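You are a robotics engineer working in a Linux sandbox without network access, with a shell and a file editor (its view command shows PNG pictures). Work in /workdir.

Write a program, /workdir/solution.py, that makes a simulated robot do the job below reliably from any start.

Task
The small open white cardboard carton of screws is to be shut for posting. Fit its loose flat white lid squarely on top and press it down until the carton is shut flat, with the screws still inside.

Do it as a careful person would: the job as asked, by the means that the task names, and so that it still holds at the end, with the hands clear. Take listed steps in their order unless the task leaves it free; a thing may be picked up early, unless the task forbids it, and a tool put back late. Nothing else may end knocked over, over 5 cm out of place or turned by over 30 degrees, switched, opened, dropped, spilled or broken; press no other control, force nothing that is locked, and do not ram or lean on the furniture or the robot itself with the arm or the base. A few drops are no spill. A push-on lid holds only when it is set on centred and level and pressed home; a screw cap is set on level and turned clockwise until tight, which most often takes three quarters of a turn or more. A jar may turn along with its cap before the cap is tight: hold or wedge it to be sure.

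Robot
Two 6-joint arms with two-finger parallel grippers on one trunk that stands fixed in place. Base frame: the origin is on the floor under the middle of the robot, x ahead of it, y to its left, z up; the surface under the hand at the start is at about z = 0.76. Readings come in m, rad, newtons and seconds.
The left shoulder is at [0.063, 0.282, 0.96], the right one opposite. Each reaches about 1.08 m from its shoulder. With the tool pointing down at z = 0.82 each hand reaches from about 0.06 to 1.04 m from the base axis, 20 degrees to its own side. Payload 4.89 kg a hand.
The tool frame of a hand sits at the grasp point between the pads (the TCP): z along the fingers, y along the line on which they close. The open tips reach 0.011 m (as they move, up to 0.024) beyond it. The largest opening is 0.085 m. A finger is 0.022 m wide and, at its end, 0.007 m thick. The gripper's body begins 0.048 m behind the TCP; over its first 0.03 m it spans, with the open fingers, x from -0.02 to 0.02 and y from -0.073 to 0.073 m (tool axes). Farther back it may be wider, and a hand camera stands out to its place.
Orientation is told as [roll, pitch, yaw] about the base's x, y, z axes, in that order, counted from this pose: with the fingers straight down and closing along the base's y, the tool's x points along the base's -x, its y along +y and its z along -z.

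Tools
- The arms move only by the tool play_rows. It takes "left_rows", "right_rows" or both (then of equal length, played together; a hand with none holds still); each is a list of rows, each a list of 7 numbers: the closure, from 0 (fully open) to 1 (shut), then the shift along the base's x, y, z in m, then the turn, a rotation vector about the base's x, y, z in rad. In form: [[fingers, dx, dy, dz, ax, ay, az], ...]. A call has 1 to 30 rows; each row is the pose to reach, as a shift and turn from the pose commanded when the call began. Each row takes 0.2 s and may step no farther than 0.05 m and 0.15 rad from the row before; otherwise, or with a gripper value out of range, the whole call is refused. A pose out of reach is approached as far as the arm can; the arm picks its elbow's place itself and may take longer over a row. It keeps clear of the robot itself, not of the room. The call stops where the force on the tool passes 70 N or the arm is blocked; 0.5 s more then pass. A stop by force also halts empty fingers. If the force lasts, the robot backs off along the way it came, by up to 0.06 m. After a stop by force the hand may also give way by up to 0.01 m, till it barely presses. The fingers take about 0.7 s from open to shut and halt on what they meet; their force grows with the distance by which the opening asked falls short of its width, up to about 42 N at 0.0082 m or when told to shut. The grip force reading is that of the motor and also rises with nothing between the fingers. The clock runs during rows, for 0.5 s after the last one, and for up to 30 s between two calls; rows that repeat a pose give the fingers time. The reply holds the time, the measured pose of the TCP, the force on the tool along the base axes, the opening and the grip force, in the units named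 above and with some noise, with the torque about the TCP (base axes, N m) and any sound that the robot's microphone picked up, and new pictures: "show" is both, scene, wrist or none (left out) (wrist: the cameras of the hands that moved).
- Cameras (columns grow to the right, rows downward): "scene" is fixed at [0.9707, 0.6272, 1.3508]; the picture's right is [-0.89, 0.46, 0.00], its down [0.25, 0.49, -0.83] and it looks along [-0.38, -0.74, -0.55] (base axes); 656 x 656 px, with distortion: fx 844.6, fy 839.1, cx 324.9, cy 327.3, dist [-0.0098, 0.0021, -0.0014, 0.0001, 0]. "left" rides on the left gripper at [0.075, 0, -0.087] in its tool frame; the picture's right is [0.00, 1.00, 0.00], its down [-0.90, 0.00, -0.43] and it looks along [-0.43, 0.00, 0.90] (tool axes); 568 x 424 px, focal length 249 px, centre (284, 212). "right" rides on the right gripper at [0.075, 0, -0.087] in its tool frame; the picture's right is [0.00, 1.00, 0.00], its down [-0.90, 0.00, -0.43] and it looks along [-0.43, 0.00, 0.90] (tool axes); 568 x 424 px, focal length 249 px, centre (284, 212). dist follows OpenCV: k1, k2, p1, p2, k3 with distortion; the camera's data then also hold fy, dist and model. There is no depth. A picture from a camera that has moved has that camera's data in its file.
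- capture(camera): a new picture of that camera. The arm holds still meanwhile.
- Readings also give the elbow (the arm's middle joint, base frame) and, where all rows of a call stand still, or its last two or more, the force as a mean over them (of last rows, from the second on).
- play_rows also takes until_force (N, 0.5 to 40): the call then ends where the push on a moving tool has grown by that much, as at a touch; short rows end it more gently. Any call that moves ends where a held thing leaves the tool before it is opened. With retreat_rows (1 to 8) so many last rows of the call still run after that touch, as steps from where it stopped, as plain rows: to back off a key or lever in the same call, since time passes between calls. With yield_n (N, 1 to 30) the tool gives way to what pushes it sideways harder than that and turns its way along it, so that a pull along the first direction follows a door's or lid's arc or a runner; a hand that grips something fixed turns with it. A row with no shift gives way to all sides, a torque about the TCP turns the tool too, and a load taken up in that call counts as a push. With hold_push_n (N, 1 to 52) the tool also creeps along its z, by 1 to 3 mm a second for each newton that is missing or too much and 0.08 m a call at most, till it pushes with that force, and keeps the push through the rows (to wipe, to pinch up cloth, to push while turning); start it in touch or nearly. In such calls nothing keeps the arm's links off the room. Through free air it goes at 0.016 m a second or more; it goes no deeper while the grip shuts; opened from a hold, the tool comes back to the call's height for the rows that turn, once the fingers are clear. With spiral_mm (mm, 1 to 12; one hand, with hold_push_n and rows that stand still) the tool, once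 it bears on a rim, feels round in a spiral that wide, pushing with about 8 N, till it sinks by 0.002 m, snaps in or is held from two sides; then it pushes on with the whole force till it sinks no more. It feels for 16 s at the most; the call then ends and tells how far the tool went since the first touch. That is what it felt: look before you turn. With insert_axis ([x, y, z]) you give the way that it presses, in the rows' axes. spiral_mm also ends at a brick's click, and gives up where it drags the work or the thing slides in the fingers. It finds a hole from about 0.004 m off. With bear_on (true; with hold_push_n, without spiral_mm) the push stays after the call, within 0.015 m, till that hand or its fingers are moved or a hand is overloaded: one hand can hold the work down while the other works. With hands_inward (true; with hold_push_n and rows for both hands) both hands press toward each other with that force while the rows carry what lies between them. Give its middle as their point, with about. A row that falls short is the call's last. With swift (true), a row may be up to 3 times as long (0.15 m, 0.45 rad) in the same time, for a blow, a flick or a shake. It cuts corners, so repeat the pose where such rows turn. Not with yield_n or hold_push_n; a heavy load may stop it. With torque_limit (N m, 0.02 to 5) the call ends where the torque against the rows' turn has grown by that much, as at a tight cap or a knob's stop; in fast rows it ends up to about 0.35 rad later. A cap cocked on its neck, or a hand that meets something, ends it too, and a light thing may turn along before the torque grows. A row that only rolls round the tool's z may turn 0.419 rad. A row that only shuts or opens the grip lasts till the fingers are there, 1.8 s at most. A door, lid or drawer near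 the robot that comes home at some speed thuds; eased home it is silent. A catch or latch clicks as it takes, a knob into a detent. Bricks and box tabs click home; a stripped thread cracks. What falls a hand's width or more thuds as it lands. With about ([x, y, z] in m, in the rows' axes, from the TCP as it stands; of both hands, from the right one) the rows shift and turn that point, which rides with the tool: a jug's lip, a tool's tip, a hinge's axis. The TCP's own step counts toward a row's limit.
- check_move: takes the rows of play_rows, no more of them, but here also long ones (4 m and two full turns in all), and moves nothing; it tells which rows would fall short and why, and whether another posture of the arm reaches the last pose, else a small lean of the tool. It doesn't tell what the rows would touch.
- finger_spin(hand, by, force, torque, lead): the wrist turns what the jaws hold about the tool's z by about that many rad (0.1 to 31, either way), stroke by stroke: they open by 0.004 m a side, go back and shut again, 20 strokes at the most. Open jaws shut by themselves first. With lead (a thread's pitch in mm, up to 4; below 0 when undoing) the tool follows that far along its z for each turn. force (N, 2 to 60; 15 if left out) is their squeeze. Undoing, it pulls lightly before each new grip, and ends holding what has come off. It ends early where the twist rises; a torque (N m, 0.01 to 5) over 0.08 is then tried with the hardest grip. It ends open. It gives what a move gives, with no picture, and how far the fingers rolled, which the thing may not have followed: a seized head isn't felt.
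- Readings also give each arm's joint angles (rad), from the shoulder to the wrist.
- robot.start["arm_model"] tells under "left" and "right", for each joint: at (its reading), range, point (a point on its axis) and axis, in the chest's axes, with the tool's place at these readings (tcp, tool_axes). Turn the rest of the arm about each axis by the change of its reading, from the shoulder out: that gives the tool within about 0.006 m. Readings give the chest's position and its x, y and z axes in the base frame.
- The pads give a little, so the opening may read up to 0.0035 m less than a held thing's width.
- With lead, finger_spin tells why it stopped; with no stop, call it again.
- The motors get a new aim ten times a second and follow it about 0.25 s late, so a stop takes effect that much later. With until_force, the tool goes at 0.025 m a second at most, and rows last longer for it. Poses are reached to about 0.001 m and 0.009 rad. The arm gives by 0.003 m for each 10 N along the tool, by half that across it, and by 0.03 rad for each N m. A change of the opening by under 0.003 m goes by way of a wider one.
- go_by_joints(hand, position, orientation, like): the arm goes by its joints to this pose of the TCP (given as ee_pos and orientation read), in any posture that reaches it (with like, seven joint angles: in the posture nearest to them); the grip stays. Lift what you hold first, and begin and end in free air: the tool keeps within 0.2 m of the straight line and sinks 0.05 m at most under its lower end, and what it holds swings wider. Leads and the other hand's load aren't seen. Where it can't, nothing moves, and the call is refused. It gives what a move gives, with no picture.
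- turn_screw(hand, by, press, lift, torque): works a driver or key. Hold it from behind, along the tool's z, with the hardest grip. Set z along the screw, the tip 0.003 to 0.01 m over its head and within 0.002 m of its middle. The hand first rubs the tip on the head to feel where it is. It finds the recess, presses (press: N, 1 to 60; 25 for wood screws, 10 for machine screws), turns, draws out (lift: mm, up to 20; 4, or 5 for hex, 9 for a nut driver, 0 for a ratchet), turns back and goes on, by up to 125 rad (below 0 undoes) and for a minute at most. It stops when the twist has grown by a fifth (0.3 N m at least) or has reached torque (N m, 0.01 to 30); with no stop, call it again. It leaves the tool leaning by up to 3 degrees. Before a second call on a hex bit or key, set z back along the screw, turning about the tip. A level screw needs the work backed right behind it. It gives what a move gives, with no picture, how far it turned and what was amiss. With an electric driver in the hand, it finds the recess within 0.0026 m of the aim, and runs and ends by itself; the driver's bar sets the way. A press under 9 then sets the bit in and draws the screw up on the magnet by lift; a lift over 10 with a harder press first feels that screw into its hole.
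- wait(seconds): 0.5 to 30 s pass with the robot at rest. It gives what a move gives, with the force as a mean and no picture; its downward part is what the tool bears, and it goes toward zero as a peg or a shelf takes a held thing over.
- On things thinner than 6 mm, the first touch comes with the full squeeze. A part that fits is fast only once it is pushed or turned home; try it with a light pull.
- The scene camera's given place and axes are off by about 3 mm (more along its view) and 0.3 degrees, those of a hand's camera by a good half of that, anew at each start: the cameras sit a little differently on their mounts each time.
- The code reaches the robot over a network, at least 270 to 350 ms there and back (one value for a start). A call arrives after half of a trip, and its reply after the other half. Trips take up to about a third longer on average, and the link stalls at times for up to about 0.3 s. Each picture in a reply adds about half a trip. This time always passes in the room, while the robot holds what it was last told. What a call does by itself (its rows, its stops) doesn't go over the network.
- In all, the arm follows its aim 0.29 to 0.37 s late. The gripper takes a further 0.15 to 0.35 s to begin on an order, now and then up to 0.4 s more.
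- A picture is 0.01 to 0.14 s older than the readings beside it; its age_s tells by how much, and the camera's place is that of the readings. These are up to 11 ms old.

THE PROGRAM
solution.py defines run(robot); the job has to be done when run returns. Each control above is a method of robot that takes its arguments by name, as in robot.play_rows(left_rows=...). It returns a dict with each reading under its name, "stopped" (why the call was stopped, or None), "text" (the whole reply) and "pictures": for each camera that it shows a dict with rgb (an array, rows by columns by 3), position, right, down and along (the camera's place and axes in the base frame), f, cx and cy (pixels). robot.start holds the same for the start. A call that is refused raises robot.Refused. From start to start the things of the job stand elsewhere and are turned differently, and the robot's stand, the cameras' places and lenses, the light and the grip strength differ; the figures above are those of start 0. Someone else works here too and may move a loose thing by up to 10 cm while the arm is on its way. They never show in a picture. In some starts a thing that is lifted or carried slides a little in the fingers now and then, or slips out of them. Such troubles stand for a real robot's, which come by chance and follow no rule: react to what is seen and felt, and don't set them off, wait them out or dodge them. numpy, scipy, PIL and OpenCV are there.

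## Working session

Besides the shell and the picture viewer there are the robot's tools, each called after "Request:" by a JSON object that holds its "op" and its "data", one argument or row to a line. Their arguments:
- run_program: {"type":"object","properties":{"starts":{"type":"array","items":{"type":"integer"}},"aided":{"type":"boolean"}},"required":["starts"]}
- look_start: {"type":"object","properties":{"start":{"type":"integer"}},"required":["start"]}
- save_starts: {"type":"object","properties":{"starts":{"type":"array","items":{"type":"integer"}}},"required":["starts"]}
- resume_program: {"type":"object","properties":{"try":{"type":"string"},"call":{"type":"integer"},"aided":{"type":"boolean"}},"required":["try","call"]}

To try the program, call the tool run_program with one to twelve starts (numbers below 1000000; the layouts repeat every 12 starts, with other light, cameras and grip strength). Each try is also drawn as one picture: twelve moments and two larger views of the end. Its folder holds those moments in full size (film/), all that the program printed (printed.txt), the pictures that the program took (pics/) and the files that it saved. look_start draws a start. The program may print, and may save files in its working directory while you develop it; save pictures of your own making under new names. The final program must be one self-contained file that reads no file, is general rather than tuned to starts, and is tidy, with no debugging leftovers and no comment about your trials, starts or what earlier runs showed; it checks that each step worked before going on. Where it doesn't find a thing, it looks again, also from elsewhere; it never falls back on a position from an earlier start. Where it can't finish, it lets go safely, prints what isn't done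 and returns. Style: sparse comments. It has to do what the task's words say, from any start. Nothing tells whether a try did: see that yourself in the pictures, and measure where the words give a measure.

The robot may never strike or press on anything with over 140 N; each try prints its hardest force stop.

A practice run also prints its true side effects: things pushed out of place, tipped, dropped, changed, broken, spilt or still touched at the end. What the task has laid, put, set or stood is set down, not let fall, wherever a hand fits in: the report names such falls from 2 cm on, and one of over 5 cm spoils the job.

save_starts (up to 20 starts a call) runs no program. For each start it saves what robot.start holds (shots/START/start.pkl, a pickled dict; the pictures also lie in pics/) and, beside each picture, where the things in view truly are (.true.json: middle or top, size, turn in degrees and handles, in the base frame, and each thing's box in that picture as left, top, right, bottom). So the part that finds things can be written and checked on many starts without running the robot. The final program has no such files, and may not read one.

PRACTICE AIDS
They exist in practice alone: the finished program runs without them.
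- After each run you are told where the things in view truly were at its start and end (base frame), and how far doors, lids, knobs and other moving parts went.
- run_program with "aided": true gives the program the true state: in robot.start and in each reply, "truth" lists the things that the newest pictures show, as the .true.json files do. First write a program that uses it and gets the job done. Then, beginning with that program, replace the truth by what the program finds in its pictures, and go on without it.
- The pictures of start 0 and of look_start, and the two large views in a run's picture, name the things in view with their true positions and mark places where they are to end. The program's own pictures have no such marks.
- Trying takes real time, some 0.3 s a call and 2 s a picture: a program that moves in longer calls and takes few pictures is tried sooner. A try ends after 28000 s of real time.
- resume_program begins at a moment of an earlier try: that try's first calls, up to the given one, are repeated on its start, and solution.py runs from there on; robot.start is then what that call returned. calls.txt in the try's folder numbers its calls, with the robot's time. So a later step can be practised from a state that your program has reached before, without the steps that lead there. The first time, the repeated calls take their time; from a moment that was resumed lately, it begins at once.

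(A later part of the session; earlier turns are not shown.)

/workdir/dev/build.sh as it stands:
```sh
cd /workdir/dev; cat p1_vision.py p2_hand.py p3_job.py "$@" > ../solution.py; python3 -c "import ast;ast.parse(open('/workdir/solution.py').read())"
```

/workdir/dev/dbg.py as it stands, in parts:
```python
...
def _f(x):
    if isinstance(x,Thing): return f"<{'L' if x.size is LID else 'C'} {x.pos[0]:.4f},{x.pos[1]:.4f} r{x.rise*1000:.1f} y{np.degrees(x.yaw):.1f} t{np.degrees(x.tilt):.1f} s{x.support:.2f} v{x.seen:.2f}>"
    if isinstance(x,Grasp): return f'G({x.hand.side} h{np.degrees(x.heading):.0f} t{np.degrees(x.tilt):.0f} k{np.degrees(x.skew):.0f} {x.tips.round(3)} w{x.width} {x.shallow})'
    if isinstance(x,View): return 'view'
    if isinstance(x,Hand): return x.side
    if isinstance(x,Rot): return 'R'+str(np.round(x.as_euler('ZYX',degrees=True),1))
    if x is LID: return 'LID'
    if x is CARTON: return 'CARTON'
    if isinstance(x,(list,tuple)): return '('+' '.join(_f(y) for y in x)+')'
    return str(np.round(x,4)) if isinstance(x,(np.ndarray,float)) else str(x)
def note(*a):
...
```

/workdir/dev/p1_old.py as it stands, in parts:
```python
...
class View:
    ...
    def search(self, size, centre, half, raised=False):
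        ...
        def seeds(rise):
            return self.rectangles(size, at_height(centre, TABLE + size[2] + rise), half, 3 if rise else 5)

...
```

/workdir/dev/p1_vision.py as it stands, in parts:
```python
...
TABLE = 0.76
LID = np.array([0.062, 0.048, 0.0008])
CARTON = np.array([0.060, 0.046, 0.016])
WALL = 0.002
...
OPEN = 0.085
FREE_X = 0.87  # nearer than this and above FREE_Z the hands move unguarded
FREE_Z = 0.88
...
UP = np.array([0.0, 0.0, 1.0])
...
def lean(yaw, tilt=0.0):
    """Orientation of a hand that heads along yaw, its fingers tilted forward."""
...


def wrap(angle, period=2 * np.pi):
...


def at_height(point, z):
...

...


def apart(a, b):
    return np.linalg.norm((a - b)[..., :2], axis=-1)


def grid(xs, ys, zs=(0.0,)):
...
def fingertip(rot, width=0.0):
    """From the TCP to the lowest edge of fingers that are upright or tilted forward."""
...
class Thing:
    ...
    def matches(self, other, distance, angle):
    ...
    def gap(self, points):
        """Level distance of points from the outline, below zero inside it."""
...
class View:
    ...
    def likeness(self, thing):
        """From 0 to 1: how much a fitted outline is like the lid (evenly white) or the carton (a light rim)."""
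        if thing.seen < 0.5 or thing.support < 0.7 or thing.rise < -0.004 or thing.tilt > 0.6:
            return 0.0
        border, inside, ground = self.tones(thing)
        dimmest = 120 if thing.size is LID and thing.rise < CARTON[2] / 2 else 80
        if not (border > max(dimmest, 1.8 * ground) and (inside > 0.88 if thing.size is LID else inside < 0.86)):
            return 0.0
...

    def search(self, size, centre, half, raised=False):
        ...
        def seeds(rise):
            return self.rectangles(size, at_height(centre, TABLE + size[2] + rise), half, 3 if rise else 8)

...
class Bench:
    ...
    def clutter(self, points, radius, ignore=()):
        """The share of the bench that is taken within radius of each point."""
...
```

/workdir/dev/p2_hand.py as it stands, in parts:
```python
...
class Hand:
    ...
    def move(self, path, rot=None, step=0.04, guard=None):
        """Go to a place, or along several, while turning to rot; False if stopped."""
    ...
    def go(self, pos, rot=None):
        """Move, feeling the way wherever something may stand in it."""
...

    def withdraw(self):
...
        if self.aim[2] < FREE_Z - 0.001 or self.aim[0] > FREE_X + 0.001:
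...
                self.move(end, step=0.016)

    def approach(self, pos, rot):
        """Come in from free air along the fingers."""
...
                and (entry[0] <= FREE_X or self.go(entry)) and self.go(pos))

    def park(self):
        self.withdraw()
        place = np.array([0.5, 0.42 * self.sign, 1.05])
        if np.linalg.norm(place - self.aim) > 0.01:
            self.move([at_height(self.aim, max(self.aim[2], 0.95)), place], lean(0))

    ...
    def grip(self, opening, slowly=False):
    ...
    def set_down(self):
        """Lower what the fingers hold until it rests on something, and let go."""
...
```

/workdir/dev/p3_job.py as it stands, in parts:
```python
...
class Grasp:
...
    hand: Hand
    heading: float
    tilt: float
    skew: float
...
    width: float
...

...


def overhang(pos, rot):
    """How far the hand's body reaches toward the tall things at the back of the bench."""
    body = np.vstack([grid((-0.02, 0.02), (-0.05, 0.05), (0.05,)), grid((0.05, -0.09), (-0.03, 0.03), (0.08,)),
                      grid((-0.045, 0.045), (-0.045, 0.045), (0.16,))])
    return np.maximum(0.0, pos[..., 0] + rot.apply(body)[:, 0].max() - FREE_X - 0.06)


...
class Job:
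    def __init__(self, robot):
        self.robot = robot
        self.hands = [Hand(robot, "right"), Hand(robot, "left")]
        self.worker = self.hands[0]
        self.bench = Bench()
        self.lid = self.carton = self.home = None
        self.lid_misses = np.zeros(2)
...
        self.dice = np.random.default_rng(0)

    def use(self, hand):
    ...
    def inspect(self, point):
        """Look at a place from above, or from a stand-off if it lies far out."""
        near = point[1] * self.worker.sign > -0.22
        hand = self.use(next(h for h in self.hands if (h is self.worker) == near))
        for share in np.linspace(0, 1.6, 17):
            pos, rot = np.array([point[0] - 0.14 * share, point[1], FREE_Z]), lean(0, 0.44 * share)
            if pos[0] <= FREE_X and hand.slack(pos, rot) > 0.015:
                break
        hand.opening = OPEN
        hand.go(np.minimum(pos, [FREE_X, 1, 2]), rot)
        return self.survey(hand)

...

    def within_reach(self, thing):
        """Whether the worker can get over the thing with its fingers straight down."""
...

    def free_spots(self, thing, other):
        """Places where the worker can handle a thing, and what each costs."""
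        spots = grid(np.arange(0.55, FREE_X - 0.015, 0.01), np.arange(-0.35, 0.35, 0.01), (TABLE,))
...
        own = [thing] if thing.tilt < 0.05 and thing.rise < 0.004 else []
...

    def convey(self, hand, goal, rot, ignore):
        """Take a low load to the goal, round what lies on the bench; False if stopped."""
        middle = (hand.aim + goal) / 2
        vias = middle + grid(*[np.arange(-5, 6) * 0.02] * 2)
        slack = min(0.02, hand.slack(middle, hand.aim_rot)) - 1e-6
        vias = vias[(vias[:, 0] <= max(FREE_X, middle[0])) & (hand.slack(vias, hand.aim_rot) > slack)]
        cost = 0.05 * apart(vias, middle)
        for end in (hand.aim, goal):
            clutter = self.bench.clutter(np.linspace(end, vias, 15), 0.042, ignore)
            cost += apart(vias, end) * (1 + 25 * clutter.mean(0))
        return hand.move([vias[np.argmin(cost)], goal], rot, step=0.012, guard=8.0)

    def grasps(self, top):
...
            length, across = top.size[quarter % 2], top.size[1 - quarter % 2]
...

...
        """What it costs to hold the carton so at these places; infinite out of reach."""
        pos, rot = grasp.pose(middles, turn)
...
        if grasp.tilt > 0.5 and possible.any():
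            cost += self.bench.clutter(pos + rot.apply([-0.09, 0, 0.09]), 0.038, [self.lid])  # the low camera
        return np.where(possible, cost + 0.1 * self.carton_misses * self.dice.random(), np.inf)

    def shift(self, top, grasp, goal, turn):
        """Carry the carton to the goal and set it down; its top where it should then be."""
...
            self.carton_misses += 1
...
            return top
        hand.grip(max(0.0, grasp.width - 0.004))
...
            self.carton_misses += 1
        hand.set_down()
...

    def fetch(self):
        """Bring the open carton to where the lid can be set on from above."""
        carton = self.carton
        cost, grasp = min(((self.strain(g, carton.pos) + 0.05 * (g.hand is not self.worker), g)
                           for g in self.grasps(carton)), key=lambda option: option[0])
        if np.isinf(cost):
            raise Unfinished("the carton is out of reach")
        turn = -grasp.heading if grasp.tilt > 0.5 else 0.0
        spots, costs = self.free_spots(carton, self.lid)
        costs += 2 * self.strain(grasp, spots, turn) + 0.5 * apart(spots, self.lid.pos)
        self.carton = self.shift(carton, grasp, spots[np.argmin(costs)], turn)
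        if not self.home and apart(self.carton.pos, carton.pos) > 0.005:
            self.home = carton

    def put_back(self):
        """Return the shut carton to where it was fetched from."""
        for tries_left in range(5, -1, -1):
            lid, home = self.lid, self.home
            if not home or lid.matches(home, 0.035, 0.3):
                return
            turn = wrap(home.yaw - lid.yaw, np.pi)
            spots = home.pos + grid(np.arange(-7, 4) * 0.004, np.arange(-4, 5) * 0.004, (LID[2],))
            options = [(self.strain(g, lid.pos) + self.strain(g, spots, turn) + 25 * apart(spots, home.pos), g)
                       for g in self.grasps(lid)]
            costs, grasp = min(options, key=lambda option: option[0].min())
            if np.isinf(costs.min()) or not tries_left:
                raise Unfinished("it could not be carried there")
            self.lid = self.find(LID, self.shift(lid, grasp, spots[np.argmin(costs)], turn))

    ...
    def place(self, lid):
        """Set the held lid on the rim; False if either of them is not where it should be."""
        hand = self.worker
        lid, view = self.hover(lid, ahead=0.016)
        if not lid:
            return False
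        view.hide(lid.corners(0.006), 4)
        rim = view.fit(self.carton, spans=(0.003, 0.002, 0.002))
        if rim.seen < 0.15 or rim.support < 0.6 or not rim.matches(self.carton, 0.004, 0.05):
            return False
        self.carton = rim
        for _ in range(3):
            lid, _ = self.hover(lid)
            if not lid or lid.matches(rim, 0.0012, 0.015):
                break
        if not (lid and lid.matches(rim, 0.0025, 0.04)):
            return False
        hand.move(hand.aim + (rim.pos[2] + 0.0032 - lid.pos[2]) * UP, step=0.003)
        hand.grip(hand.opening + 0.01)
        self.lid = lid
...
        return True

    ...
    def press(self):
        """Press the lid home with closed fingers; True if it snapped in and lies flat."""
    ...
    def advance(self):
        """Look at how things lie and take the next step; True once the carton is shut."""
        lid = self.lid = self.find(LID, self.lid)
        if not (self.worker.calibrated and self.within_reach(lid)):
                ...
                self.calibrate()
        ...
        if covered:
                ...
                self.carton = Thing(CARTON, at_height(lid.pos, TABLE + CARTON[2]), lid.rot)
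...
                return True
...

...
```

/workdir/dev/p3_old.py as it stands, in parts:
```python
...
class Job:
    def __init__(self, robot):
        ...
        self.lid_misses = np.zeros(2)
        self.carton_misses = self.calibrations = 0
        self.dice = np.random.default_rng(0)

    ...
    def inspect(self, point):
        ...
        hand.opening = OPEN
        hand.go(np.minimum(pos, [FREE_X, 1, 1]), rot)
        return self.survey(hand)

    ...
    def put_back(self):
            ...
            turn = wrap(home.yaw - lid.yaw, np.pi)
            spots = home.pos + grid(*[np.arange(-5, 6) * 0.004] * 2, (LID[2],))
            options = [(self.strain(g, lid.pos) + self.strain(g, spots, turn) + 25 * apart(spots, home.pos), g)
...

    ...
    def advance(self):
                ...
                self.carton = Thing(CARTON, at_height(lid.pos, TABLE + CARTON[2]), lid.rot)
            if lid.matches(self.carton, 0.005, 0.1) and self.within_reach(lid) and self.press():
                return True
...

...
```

```bash
cd /workdir/dev; cp p3_job.py p3_old.py; cp p2_hand.py p2_old.py; python3 - <<'E'
def rep(s,a,b):
    assert s.count(a)==1,(s.count(a),a); return s.replace(a,b)
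def between(s,a,b,new):
    i=s.index(a); return s[:i]+new+s[s.index(b,i):]
s=open('p1_vision.py').read()
s=rep(s,"3 if rise else 5)","3 if rise else 8)")
s=rep(s,"return thing.support * thing.seen * min(1.0, border / 150)","return thing.support * thing.seen * min(1.0, border / 150) * (1.0 if thing.tilt < 1e-4 else 0.9)")
s=rep(s,'''def apart(a, b):''','''def backed(pos, rot, rise):
    """The place that a hand comes to by drawing back along its fingers until it is so much higher."""
    axis = rot.apply(UP)
    return pos + rise * axis / axis[2]


def apart(a, b):''')
open('p1_vision.py','w').write(s)

s=open('p2_hand.py').read()
s=between(s,'    def withdraw(self):','    def park(self):','''    def withdraw(self):
        """Draw back along the fingers into free air."""
        if self.aim[2] < FREE_Z - 0.001 or self.aim[0] > FREE_X + 0.001:
            back = backed(self.aim, self.aim_rot, max(0.0, FREE_Z - self.aim[2]))
            end = np.minimum(back, [FREE_X, 1, 2])
            if not self.move([back, end], step=0.016):
                self.move(end, step=0.016)

    def approach(self, pos, rot):
        """Come in from free air along the fingers."""
        entry = backed(pos, rot, FREE_Z - pos[2])
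        return (self.go(np.minimum(entry, [FREE_X, 1, 2]), rot)
                and (entry[0] <= FREE_X or self.go(entry)) and self.go(pos))

''')
open('p2_hand.py','w').write(s)

s=open('p3_job.py').read()
s=between(s,'    """A hold on the carton;','def overhang','''    """A hold on the carton; tips leads from its top's middle to the fingertips, in the axes of the heading."""
    hand: Hand
    heading: float
    tilt: float
    skew: float
    tips: np.ndarray
    width: float
    shallow: bool

    def pose(self, middle, turn=None):
        """The pose for taking the carton here, or for holding it here after a turn; closing takes out the skew."""
        rot = lean(self.heading + (self.skew if turn is None else turn), self.tilt)
        return middle + lean(self.heading + (turn or 0.0)).apply(self.tips) - fingertip(rot, self.width), rot


''')
s=between(s,'    def within_reach(self','    def convey(self','''    def within_reach(self, thing):
        """Whether the worker can get over the thing with its fingers straight down."""
        margin = 0.006 if thing.size is CARTON else 0.0
        return (thing.pos[0] + margin < FREE_X + 0.025
                and self.worker.slack(at_height(thing.pos, TABLE + 0.05)) - margin > 0.016)

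    def free_spots(self, thing, other):
        """Places where the worker can handle a thing, and what each costs."""
        spots = grid(np.arange(0.55, FREE_X - 0.015, 0.01), np.arange(-0.35, 0.35, 0.01), (TABLE,))
        slack = self.worker.slack(spots + 0.05 * UP)
        own = [thing] if thing.tilt < 0.05 and thing.rise < 0.004 else []
        costs = (30 * self.bench.clutter(spots, 0.04, own) + 6 * self.bench.clutter(spots, 0.055, own)
                 + 10 * np.maximum(0.0, 0.035 - slack) + apart(spots, thing.pos))
        usable = (slack > 0.028) & (other.gap(spots) > 0.06)
        return spots[usable] + thing.size[2] * UP, costs[usable]

''')
s=between(s,'    def grasps(self','    def fetch(self','''    def grasps(self, top):
        """Ways to take the carton at its near end: by a wall while it is open, or across its width."""
        styles = [(side, False) for side in ((1, -1) if top.size is CARTON else (0,))] + [(0, True)]
        angles = np.radians([(0, 0), (20, 0), (33, 0), (45, 0), (48, 0), (48, 16), (48, -16)])
        for hand, quarter, (side, shallow), (tilt, skew) in product(self.hands, range(4), styles, angles):
            length, across = top.size[quarter % 2], top.size[1 - quarter % 2]
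            depth = 0.013 if shallow else 0.0095
            bite = 0.0 if shallow else 0.007 + depth * np.tan(tilt)
            tips = np.array([bite - length / 2, side * (across - WALL) / 2, -depth])
            yield Grasp(hand, wrap(top.yaw + quarter * np.pi / 2), tilt, skew, tips, WALL if side else across, shallow)

    def strain(self, grasp, middles, turn=None):
        """What it costs to hold the carton so at these places; infinite out of reach."""
        pos, rot = grasp.pose(middles, turn)
        heading = abs(rot.as_euler("ZYX")[0])
        slack = np.minimum(grasp.hand.slack(pos, rot), grasp.hand.slack(backed(pos, rot, 0.09), rot))
        possible = (slack > 0.001) & (heading < (1.0 if grasp.tilt > 0.5 else 1.7))
        cost = (10 * overhang(pos, rot) + 5 * np.maximum(0.0, 0.03 - slack) + 0.1 * (grasp.tilt + heading)
                + 2 * abs(grasp.skew) + 0.4 * (grasp.shallow != self.cramped))
        if grasp.tilt > 0.5 and possible.any():
            cost += self.bench.clutter(pos + rot.apply([-0.09, 0, 0.09]), 0.038, [self.lid])  # the low camera
        return np.where(possible, cost + 0.1 * self.carton_misses * self.dice.random(), np.inf)

    def shift(self, top, grasp, goal, turn):
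        """Carry the carton to the goal and set it down; its top where it should then be."""
        hand = self.use(grasp.hand)
        (pos, rot), (end, end_rot) = grasp.pose(top.pos), grasp.pose(goal, turn)
        hand.opening = min(OPEN, grasp.width + 0.016 + 0.02 * abs(grasp.skew))
        if not (hand.approach(backed(pos, rot, 0.018), rot) and hand.move(pos, step=0.003, guard=3.0)):
            self.carton_misses += 1
            self.cramped = not grasp.shallow
            return top
        hand.grip(max(0.0, grasp.width - 0.004))
        if not (hand.laden and hand.move(backed(pos, rot, 0.018), step=0.005)
                and self.convey(hand, backed(end, end_rot, 0.018), end_rot, [top, self.home or top])
                and hand.move(end + 0.003 * UP, step=0.005, guard=4.0)):
            self.carton_misses += 1
        hand.set_down()
        pos, _ = grasp.pose(goal, hand.heading - grasp.heading)
        return replace(top, pos=goal + at_height(hand.pos - pos, 0))

''')
s=rep(s,"self.carton_misses = self.calibrations = 0\n","self.carton_misses = self.calibrations = self.placings = 0\n        self.cramped = False\n")
s=rep(s,"grid(*[np.arange(-5, 6) * 0.004] * 2, (LID[2],))","grid(np.arange(-7, 4) * 0.004, np.arange(-4, 5) * 0.004, (LID[2],))")
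s=rep(s,'''        hand.grip(hand.opening + 0.01)
        self.lid = lid
''','''        hand.grip(hand.opening + 0.01)
        self.lid = lid
        self.placings += 1
''')
s=rep(s,'''            if lid.matches(self.carton, 0.005, 0.1) and self.within_reach(lid) and self.press():''','''            leeway = min(0.005, 0.0015 + 0.0005 * self.placings)
            if lid.matches(self.carton, leeway, 20 * leeway) and self.within_reach(lid) and self.press():''')
s=rep(s,"np.minimum(pos, [FREE_X, 1, 1])","np.minimum(pos, [FREE_X, 1, 2])")
open('p3_job.py','w').write(s)
s=open('dbg.py').read()
s=rep(s,"{x.offset.round(3)} w{x.width})","k{np.degrees(x.skew):.0f} {x.tips.round(3)} w{x.width} {x.shallow})")
open('dbg.py','w').write(s)
E
cat > e_far.py <<'E'

_fetch=Job.fetch
def _fetch2(self):
    if 'far' in _S: return _fetch(self)
    _S['far']=1; c=self.carton
    x,y,push={96:(1.035,-.03,0),99:(1.035,-.02,.005),104:(1.062,-.02,.018),105:(1.06,.01,.008)}[min((96,99,104,105),key=lambda k:abs(k-c.pos[0]*100-(.5 if c.pos[1]<0 else 0)))]
    goal=np.array([x,y,.776]); self.cramped=True
    g=min((g for g in self.grasps(c) if g.shallow and not g.skew),key=lambda g:self.strain(g,c.pos)+self.strain(g,goal,0.0))
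    self.carton=self.shift(c,g,goal,0.0); h=g.hand
    if push:
        d=lean(h.heading).apply([1,0,0]); p=h.aim+.001*UP
        h.move(p-.025*d,step=.005); h.grip(.02); h.move(p+(push-.011)*d,step=.005,guard=5.)
    h.withdraw(); self.cramped=False; self.carton_misses=0; note('> scenario')
Job.fetch=_fetch2
E
grep -h -B1 '^> press' ../runs/017_*/out.txt | grep find | cut -c8-40 > /tmp/l; for d in ../runs/017_*; do grep '= fit <C' $d/out.txt | tail -1 | cut -c10-42; done | paste /tmp/l -; bash build.sh dbg.py e_far.py
```

```text
<L 0.8382,0.0059 r16.0 y92.1 t0.0	<C 0.8379,0.0079 r-2.3 y92.5 t0.6
<L 0.8080,0.0804 r16.0 y0.2 t0.0 	<C 0.8074,0.0801 r0.0 y0.1 t0.0 s
<L 0.7006,0.0913 r16.0 y169.8 t0.	<C 0.6996,0.0938 r0.0 y170.1 t0.0
<L 0.7824,0.0673 r16.0 y7.8 t0.0 	<C 0.7818,0.0677 r0.0 y8.2 t0.0 s
<L 0.6723,0.0909 r16.0 y21.8 t0.0	<C 0.6703,0.0910 r0.0 y21.7 t0.0 
<L 0.7525,0.1296 r16.0 y105.5 t0.	<C 0.7511,0.1306 r0.0 y106.1 t0.0
<L 0.8019,0.0805 r16.0 y96.5 t0.0	<C 0.8012,0.0806 r0.0 y96.8 t0.0 
<L 0.8017,0.0693 r16.0 y90.0 t0.0	<C 0.8008,0.0693 r0.0 y89.9 t0.0 
<L 0.8288,0.0062 r16.0 y41.1 t0.0	<C 0.8284,0.0073 r0.0 y41.1 t0.0 
<L 0.8009,0.0809 r16.0 y77.9 t0.0	<C 0.8006,0.0803 r0.0 y77.7 t0.0 
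<L 0.8013,0.0817 r16.0 y-0.3 t0.0	<C 0.8004,0.0800 r0.0 y-0.2 t0.0 
<L 0.8006,0.0211 r16.0 y89.8 t0.0	<C 0.7993,0.0208 r0.0 y90.2 t0.0 
```

Request:
{"op": "run_program", "data": {
  "starts": [127,11,121,130],
  "aided": true
}}

```text
start 127: the program ran to its end; ended at 160 s after 81 calls; force stops 0; side effects: none; picture: runs/020_start127/film.png
truly, at the start (base frame, m): small screw carton middle [0.956, 0.036, 0.768], turned -88.0 degrees; blue power board middle [0.78, 0.27, 0.779], turned -90.0 degrees; board holder middle [0.78, 0.27, 0.77], turned -90.0 degrees; mouse main button middle [0.742, -0.299, 0.779], slid to -0.0 (shut 0.0, open 0.001); blue memory bundle middle [0.756, -0.438, 0.785], turned -114.0 degrees; computer mouse middle [0.749, -0.328, 0.774], turned -102.0 degrees; dust brush middle [0.724, 0.209, 0.765], turned 90.0 degrees; mouse wheel middle [0.754, -0.303, 0.776], turned to 0.0 degrees (shut 0.0, open 360.0); mouse menu button middle [0.767, -0.304, 0.779], slid to -0.0 (shut 0.0, open 0.001); green memory bundle middle [0.77, -0.415, 0.77], turned -126.0 degrees; clear memory tray middle [0.772, -0.417, 0.768], turned -126.0 degrees; laptop middle [0.583, -0.184, 0.78], turned -96.0 degrees; first network plug middle [0.667, -0.52, 0.765], turned -90.0 degrees; iron cord middle [0.82, 0.395, 0.771]; cable test key middle [0.812, -0.444, 0.785], slid to -0.0 (shut 0.0, open 0.002); paste spreader middle [0.86, 0.33, 0.764], turned -82.0 degrees
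truly, at the end (base frame, m): small screw carton middle [1.032, -0.03, 0.768], turned -88.0 degrees; laptop battery middle [0.525, -0.6, 0.768], turned -82.0 degrees; first network plug middle [0.667, -0.52, 0.765], turned -90.0 degrees; memory module middle [0.554, -0.191, 0.786], turned -96.0 degrees; memory module middle [0.544, -0.19, 0.782], turned -96.0 degrees; laptop middle [0.583, -0.184, 0.78], turned -96.0 degrees; second network plug middle [0.667, -0.56, 0.765], turned -90.0 degrees; blue memory bundle middle [0.756, -0.438, 0.785], turned -114.0 degrees; laptop lid middle [0.584, -0.184, 0.764], turned to -0.0 degrees (shut 0.0, open 130.0); mouse main button middle [0.742, -0.299, 0.779], slid to -0.0 (shut 0.0, open 0.001); computer mouse middle [0.749, -0.328, 0.774], turned -102.0 degrees; green memory bundle middle [0.77, -0.415, 0.77], turned -126.0 degrees; mouse wheel middle [0.754, -0.303, 0.776], turned to 0.0 degrees (shut 0.0, open 360.0); clear memory tray middle [0.772, -0.417, 0.768], turned -126.0 degrees; mouse menu button middle [0.767, -0.304, 0.779], slid to -0.0 (shut 0.0, open 0.001); blue patch lead middle [0.727, -0.577, 0.763]
truly, parts that move: mouse main button slides from 0 (shut) to 1 (open) mm: -0 at the start, -0 to -0 on the way, -0 at the end; mouse wheel turns from 0 (shut) to 360 (open) degrees: 0 at the start, 0 to 0 on the way, 0 at the end; mouse menu button slides from 0 (shut) to 1 (open) mm: -0 at the start, -0 to -0 on the way, -0 at the end; cable test key slides from 0 (shut) to 2 (open) mm: -0 at the start, -0 to -0 on the way, -0 at the end; laptop lid turns from 0 (shut) to 130 (open) degrees: -0 at the start, -0 to -0 on the way, -0 at the end; monitor panel turns from 0 (shut) to 15 (open) degrees: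 -0 at the start, -0 to -0 on the way, -0 at the end; caddy screw turns from 0 (shut) to 720 (open) degrees: 0 at the start, 0 to 0 on the way, 0 at the end; caddy screw turns from 0 (shut) to 720 (open) degrees: 0 at the start, 0 to 0 on the way, 0 at the end
The carton is not shut: the open carton was not found

start 11: the program ran to its end; ended at 387 s after 187 calls; force stops 0; side effects: screw carton was pushed out of place; picture: runs/020_start11/film.png
truly, at the start (base frame, m): small screw carton middle [0.989, 0.028, 0.768], turned 117.0 degrees; memory module middle [0.554, -0.191, 0.786], turned -96.0 degrees; memory module middle [0.544, -0.19, 0.782], turned -96.0 degrees; laptop middle [0.583, -0.184, 0.78], turned -96.0 degrees; laptop lid middle [0.584, -0.184, 0.764], turned to -0.0 degrees (shut 0.0, open 130.0); mouse main button middle [0.742, -0.299, 0.779], slid to -0.0 (shut 0.0, open 0.001); dust brush middle [0.724, 0.209, 0.765], turned 90.0 degrees; laptop fan wheel middle [0.549, -0.054, 0.785], turned to 0.0 degrees (shut 0.0, open 360.0); drive caddy middle [0.667, -0.094, 0.785], turned -96.0 degrees; computer mouse middle [0.749, -0.328, 0.774], turned -102.0 degrees; mouse menu button middle [0.767, -0.304, 0.779], slid to -0.0 (shut 0.0, open 0.001); battery lock slider middle [0.509, -0.031, 0.791], slid to 0.0 (shut 0.0, open 0.003); blue power board middle [0.78, 0.27, 0.779], turned -90.0 degrees; board holder middle [0.78, 0.27, 0.77], turned -90.0 degrees; blue memory bundle middle [0.756, -0.438, 0.785], turned -114.0 degrees; first network plug middle [0.667, -0.52, 0.765], turned -90.0 degrees
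truly, at the end (base frame, m): small screw carton middle [0.803, 0.018, 0.768], turned 91.0 degrees; laptop battery middle [0.525, -0.6, 0.768], turned -82.0 degrees; first network plug middle [0.667, -0.52, 0.765], turned -90.0 degrees; solder reel middle [0.65, 0.614, 0.793], turned -90.0 degrees; memory module middle [0.554, -0.191, 0.786], turned -96.0 degrees; memory module middle [0.544, -0.19, 0.782], turned -96.0 degrees; laptop middle [0.583, -0.184, 0.78], turned -96.0 degrees; second network plug middle [0.667, -0.56, 0.765], turned -90.0 degrees; blue memory bundle middle [0.756, -0.438, 0.785], turned -114.0 degrees; laptop lid middle [0.584, -0.184, 0.764], turned to -0.0 degrees (shut 0.0, open 130.0); mouse main button middle [0.742, -0.299, 0.779], slid to -0.0 (shut 0.0, open 0.001); computer mouse middle [0.749, -0.328, 0.774], turned -102.0 degrees; green memory bundle middle [0.77, -0.415, 0.77], turned -126.0 degrees; clear memory tray middle [0.772, -0.417, 0.768], turned -126.0 degrees; mouse menu button middle [0.767, -0.304, 0.779], slid to -0.0 (shut 0.0, open 0.001); blue patch lead middle [0.727, -0.577, 0.763]
truly, parts that move: laptop lid turns from 0 (shut) to 130 (open) degrees: -0 at the start, -0 to -0 on the way, -0 at the end; mouse main button slides from 0 (shut) to 1 (open) mm: -0 at the start, -0 to -0 on the way, -0 at the end; laptop fan wheel turns from 0 (shut) to 360 (open) degrees: 0 at the start, 0 to 0 on the way, 0 at the end; mouse menu button slides from 0 (shut) to 1 (open) mm: -0 at the start, -0 to -0 on the way, -0 at the end; battery lock slider slides from 0 (shut) to 3 (open) mm: 0 at the start, 0 to 0 on the way, 0 at the end; monitor panel turns from 0 (shut) to 15 (open) degrees: -0 at the start, -0 to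 -0 on the way, -0 at the end; caddy screw turns from 0 (shut) to 720 (open) degrees: 0 at the start, 0 to 0 on the way, 0 at the end; caddy screw turns from 0 (shut) to 720 (open) degrees: 0 at the start, 0 to 0 on the way, 0 at the end

start 121: the program ran to its end; ended at 185 s after 95 calls; force stops 0; side effects: none; picture: runs/020_start121/film.png
truly, at the start (base frame, m): small screw carton middle [1.038, 0.028, 0.768], turned -3.0 degrees; memory module middle [0.604, -0.191, 0.786], turned -96.0 degrees; memory module middle [0.594, -0.19, 0.782], turned -96.0 degrees; laptop middle [0.633, -0.184, 0.78], turned -96.0 degrees; blue power board middle [0.83, 0.27, 0.779], turned -90.0 degrees; dust brush middle [0.774, 0.208, 0.765], turned 90.0 degrees; board holder middle [0.83, 0.27, 0.77], turned -90.0 degrees; laptop lid middle [0.634, -0.184, 0.764], turned to -0.0 degrees (shut 0.0, open 130.0); iron cord middle [0.87, 0.395, 0.771]; laptop fan wheel middle [0.599, -0.055, 0.785], turned to 0.0 degrees (shut 0.0, open 360.0); rechargeable cell middle [0.828, 0.481, 0.767], turned -113.0 degrees; drive caddy middle [0.717, -0.094, 0.785], turned -96.0 degrees; battery lock slider middle [0.559, -0.031, 0.791], slid to 0.0 (shut 0.0, open 0.003); paste spreader middle [0.91, 0.33, 0.764], turned -82.0 degrees; rechargeable cell middle [0.816, 0.514, 0.767], turned -82.0 degrees; soldering iron middle [0.956, 0.44, 0.803], turned -90.0 degrees
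truly, at the end (base frame, m): small screw carton middle [1.082, -0.022, 0.768], turned -3.0 degrees; laptop battery middle [0.575, -0.6, 0.768], turned -82.0 degrees; memory module middle [0.604, -0.191, 0.786], turned -96.0 degrees; memory module middle [0.594, -0.19, 0.782], turned -96.0 degrees; first network plug middle [0.717, -0.52, 0.765], turned -90.0 degrees; laptop middle [0.633, -0.184, 0.78], turned -96.0 degrees; second network plug middle [0.717, -0.56, 0.765], turned -90.0 degrees; laptop lid middle [0.634, -0.184, 0.764], turned to -0.0 degrees (shut 0.0, open 130.0); blue memory bundle middle [0.806, -0.439, 0.785], turned -114.0 degrees; mouse main button middle [0.792, -0.299, 0.779], slid to -0.0 (shut 0.0, open 0.001); computer mouse middle [0.799, -0.328, 0.774], turned -102.0 degrees; green memory bundle middle [0.82, -0.415, 0.77], turned -126.0 degrees; mouse wheel middle [0.804, -0.303, 0.776], turned to 0.0 degrees (shut 0.0, open 360.0); rechargeable cell middle [0.816, 0.514, 0.767], turned -82.0 degrees; blue patch lead middle [0.776, -0.577, 0.763]; clear memory tray middle [0.822, -0.417, 0.768], turned -126.0 degrees
truly, parts that move: laptop lid turns from 0 (shut) to 130 (open) degrees: -0 at the start, -0 to -0 on the way, -0 at the end; laptop fan wheel turns from 0 (shut) to 360 (open) degrees: 0 at the start, 0 to 0 on the way, 0 at the end; battery lock slider slides from 0 (shut) to 3 (open) mm: 0 at the start, 0 to 0 on the way, 0 at the end; mouse main button slides from 0 (shut) to 1 (open) mm: -0 at the start, -0 to -0 on the way, -0 at the end; mouse wheel turns from 0 (shut) to 360 (open) degrees: 0 at the start, 0 to 0 on the way, 0 at the end; mouse menu button slides from 0 (shut) to 1 (open) mm: -0 at the start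, -0 to -0 on the way, -0 at the end; caddy screw turns from 0 (shut) to 720 (open) degrees: 0 at the start, 0 to 0 on the way, 0 at the end; caddy screw turns from 0 (shut) to 720 (open) degrees: 0 at the start, 0 to 0 on the way, 0 at the end
The carton is not shut: the open carton was not found

start 130: the program ran to its end; ended at 486 s after 203 calls; force stops 0; side effects: carton screw was pushed out of place; picture: runs/020_start130/film.png
truly, at the start (base frame, m): small screw carton middle [1.046, -0.029, 0.768], turned 174.0 degrees; dust brush middle [0.774, 0.208, 0.765], turned 90.0 degrees; blue power board middle [0.83, 0.27, 0.779], turned -90.0 degrees; board holder middle [0.83, 0.27, 0.77], turned -90.0 degrees; mouse main button middle [0.792, -0.299, 0.779], slid to -0.0 (shut 0.0, open 0.001); computer mouse middle [0.799, -0.328, 0.774], turned -102.0 degrees; mouse wheel middle [0.804, -0.303, 0.776], turned to 0.0 degrees (shut 0.0, open 360.0); mouse menu button middle [0.817, -0.304, 0.779], slid to -0.0 (shut 0.0, open 0.001); blue memory bundle middle [0.806, -0.439, 0.785], turned -114.0 degrees; laptop middle [0.633, -0.184, 0.78], turned -96.0 degrees; green memory bundle middle [0.82, -0.415, 0.77], turned -126.0 degrees; iron cord middle [0.87, 0.395, 0.771]; memory module middle [0.604, -0.191, 0.786], turned -96.0 degrees; clear memory tray middle [0.822, -0.417, 0.768], turned -126.0 degrees; paste spreader middle [0.91, 0.33, 0.764], turned -82.0 degrees; cross screwdriver middle [0.933, 0.26, 0.768], turned 82.0 degrees
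truly, at the end (base frame, m): small screw carton middle [1.067, 0.01, 0.768], turned 174.0 degrees; laptop battery middle [0.575, -0.6, 0.768], turned -82.0 degrees; memory module middle [0.604, -0.191, 0.786], turned -96.0 degrees; memory module middle [0.594, -0.19, 0.782], turned -96.0 degrees; first network plug middle [0.717, -0.52, 0.765], turned -90.0 degrees; laptop middle [0.633, -0.184, 0.78], turned -96.0 degrees; second network plug middle [0.717, -0.56, 0.765], turned -90.0 degrees; laptop lid middle [0.634, -0.184, 0.764], turned to -0.0 degrees (shut 0.0, open 130.0); blue memory bundle middle [0.806, -0.439, 0.785], turned -114.0 degrees; mouse main button middle [0.792, -0.299, 0.779], slid to -0.0 (shut 0.0, open 0.001); computer mouse middle [0.799, -0.328, 0.774], turned -102.0 degrees; green memory bundle middle [0.82, -0.415, 0.77], turned -126.0 degrees; mouse wheel middle [0.804, -0.303, 0.776], turned to 0.0 degrees (shut 0.0, open 360.0); blue patch lead middle [0.776, -0.577, 0.763]; clear memory tray middle [0.822, -0.417, 0.768], turned -126.0 degrees; rechargeable cell middle [0.816, 0.514, 0.767], turned -82.0 degrees
truly, parts that move: mouse main button slides from 0 (shut) to 1 (open) mm: -0 at the start, -0 to -0 on the way, -0 at the end; mouse wheel turns from 0 (shut) to 360 (open) degrees: 0 at the start, 0 to 0 on the way, 0 at the end; mouse menu button slides from 0 (shut) to 1 (open) mm: -0 at the start, -0 to -0 on the way, -0 at the end; cable test key slides from 0 (shut) to 2 (open) mm: -0 at the start, -0 to -0 on the way, -0 at the end; laptop lid turns from 0 (shut) to 130 (open) degrees: -0 at the start, -0 to -0 on the way, -0 at the end; caddy screw turns from 0 (shut) to 720 (open) degrees: 0 at the start, 0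 to 0 on the way, 0 at the end; caddy screw turns from 0 (shut) to 720 (open) degrees: 0 at the start, 0 to 0 on the way, 0 at the end; caddy screw turns from 0 (shut) to 720 (open) degrees: 0 at the start, 0 to 0 on the way, 0 at the end
```

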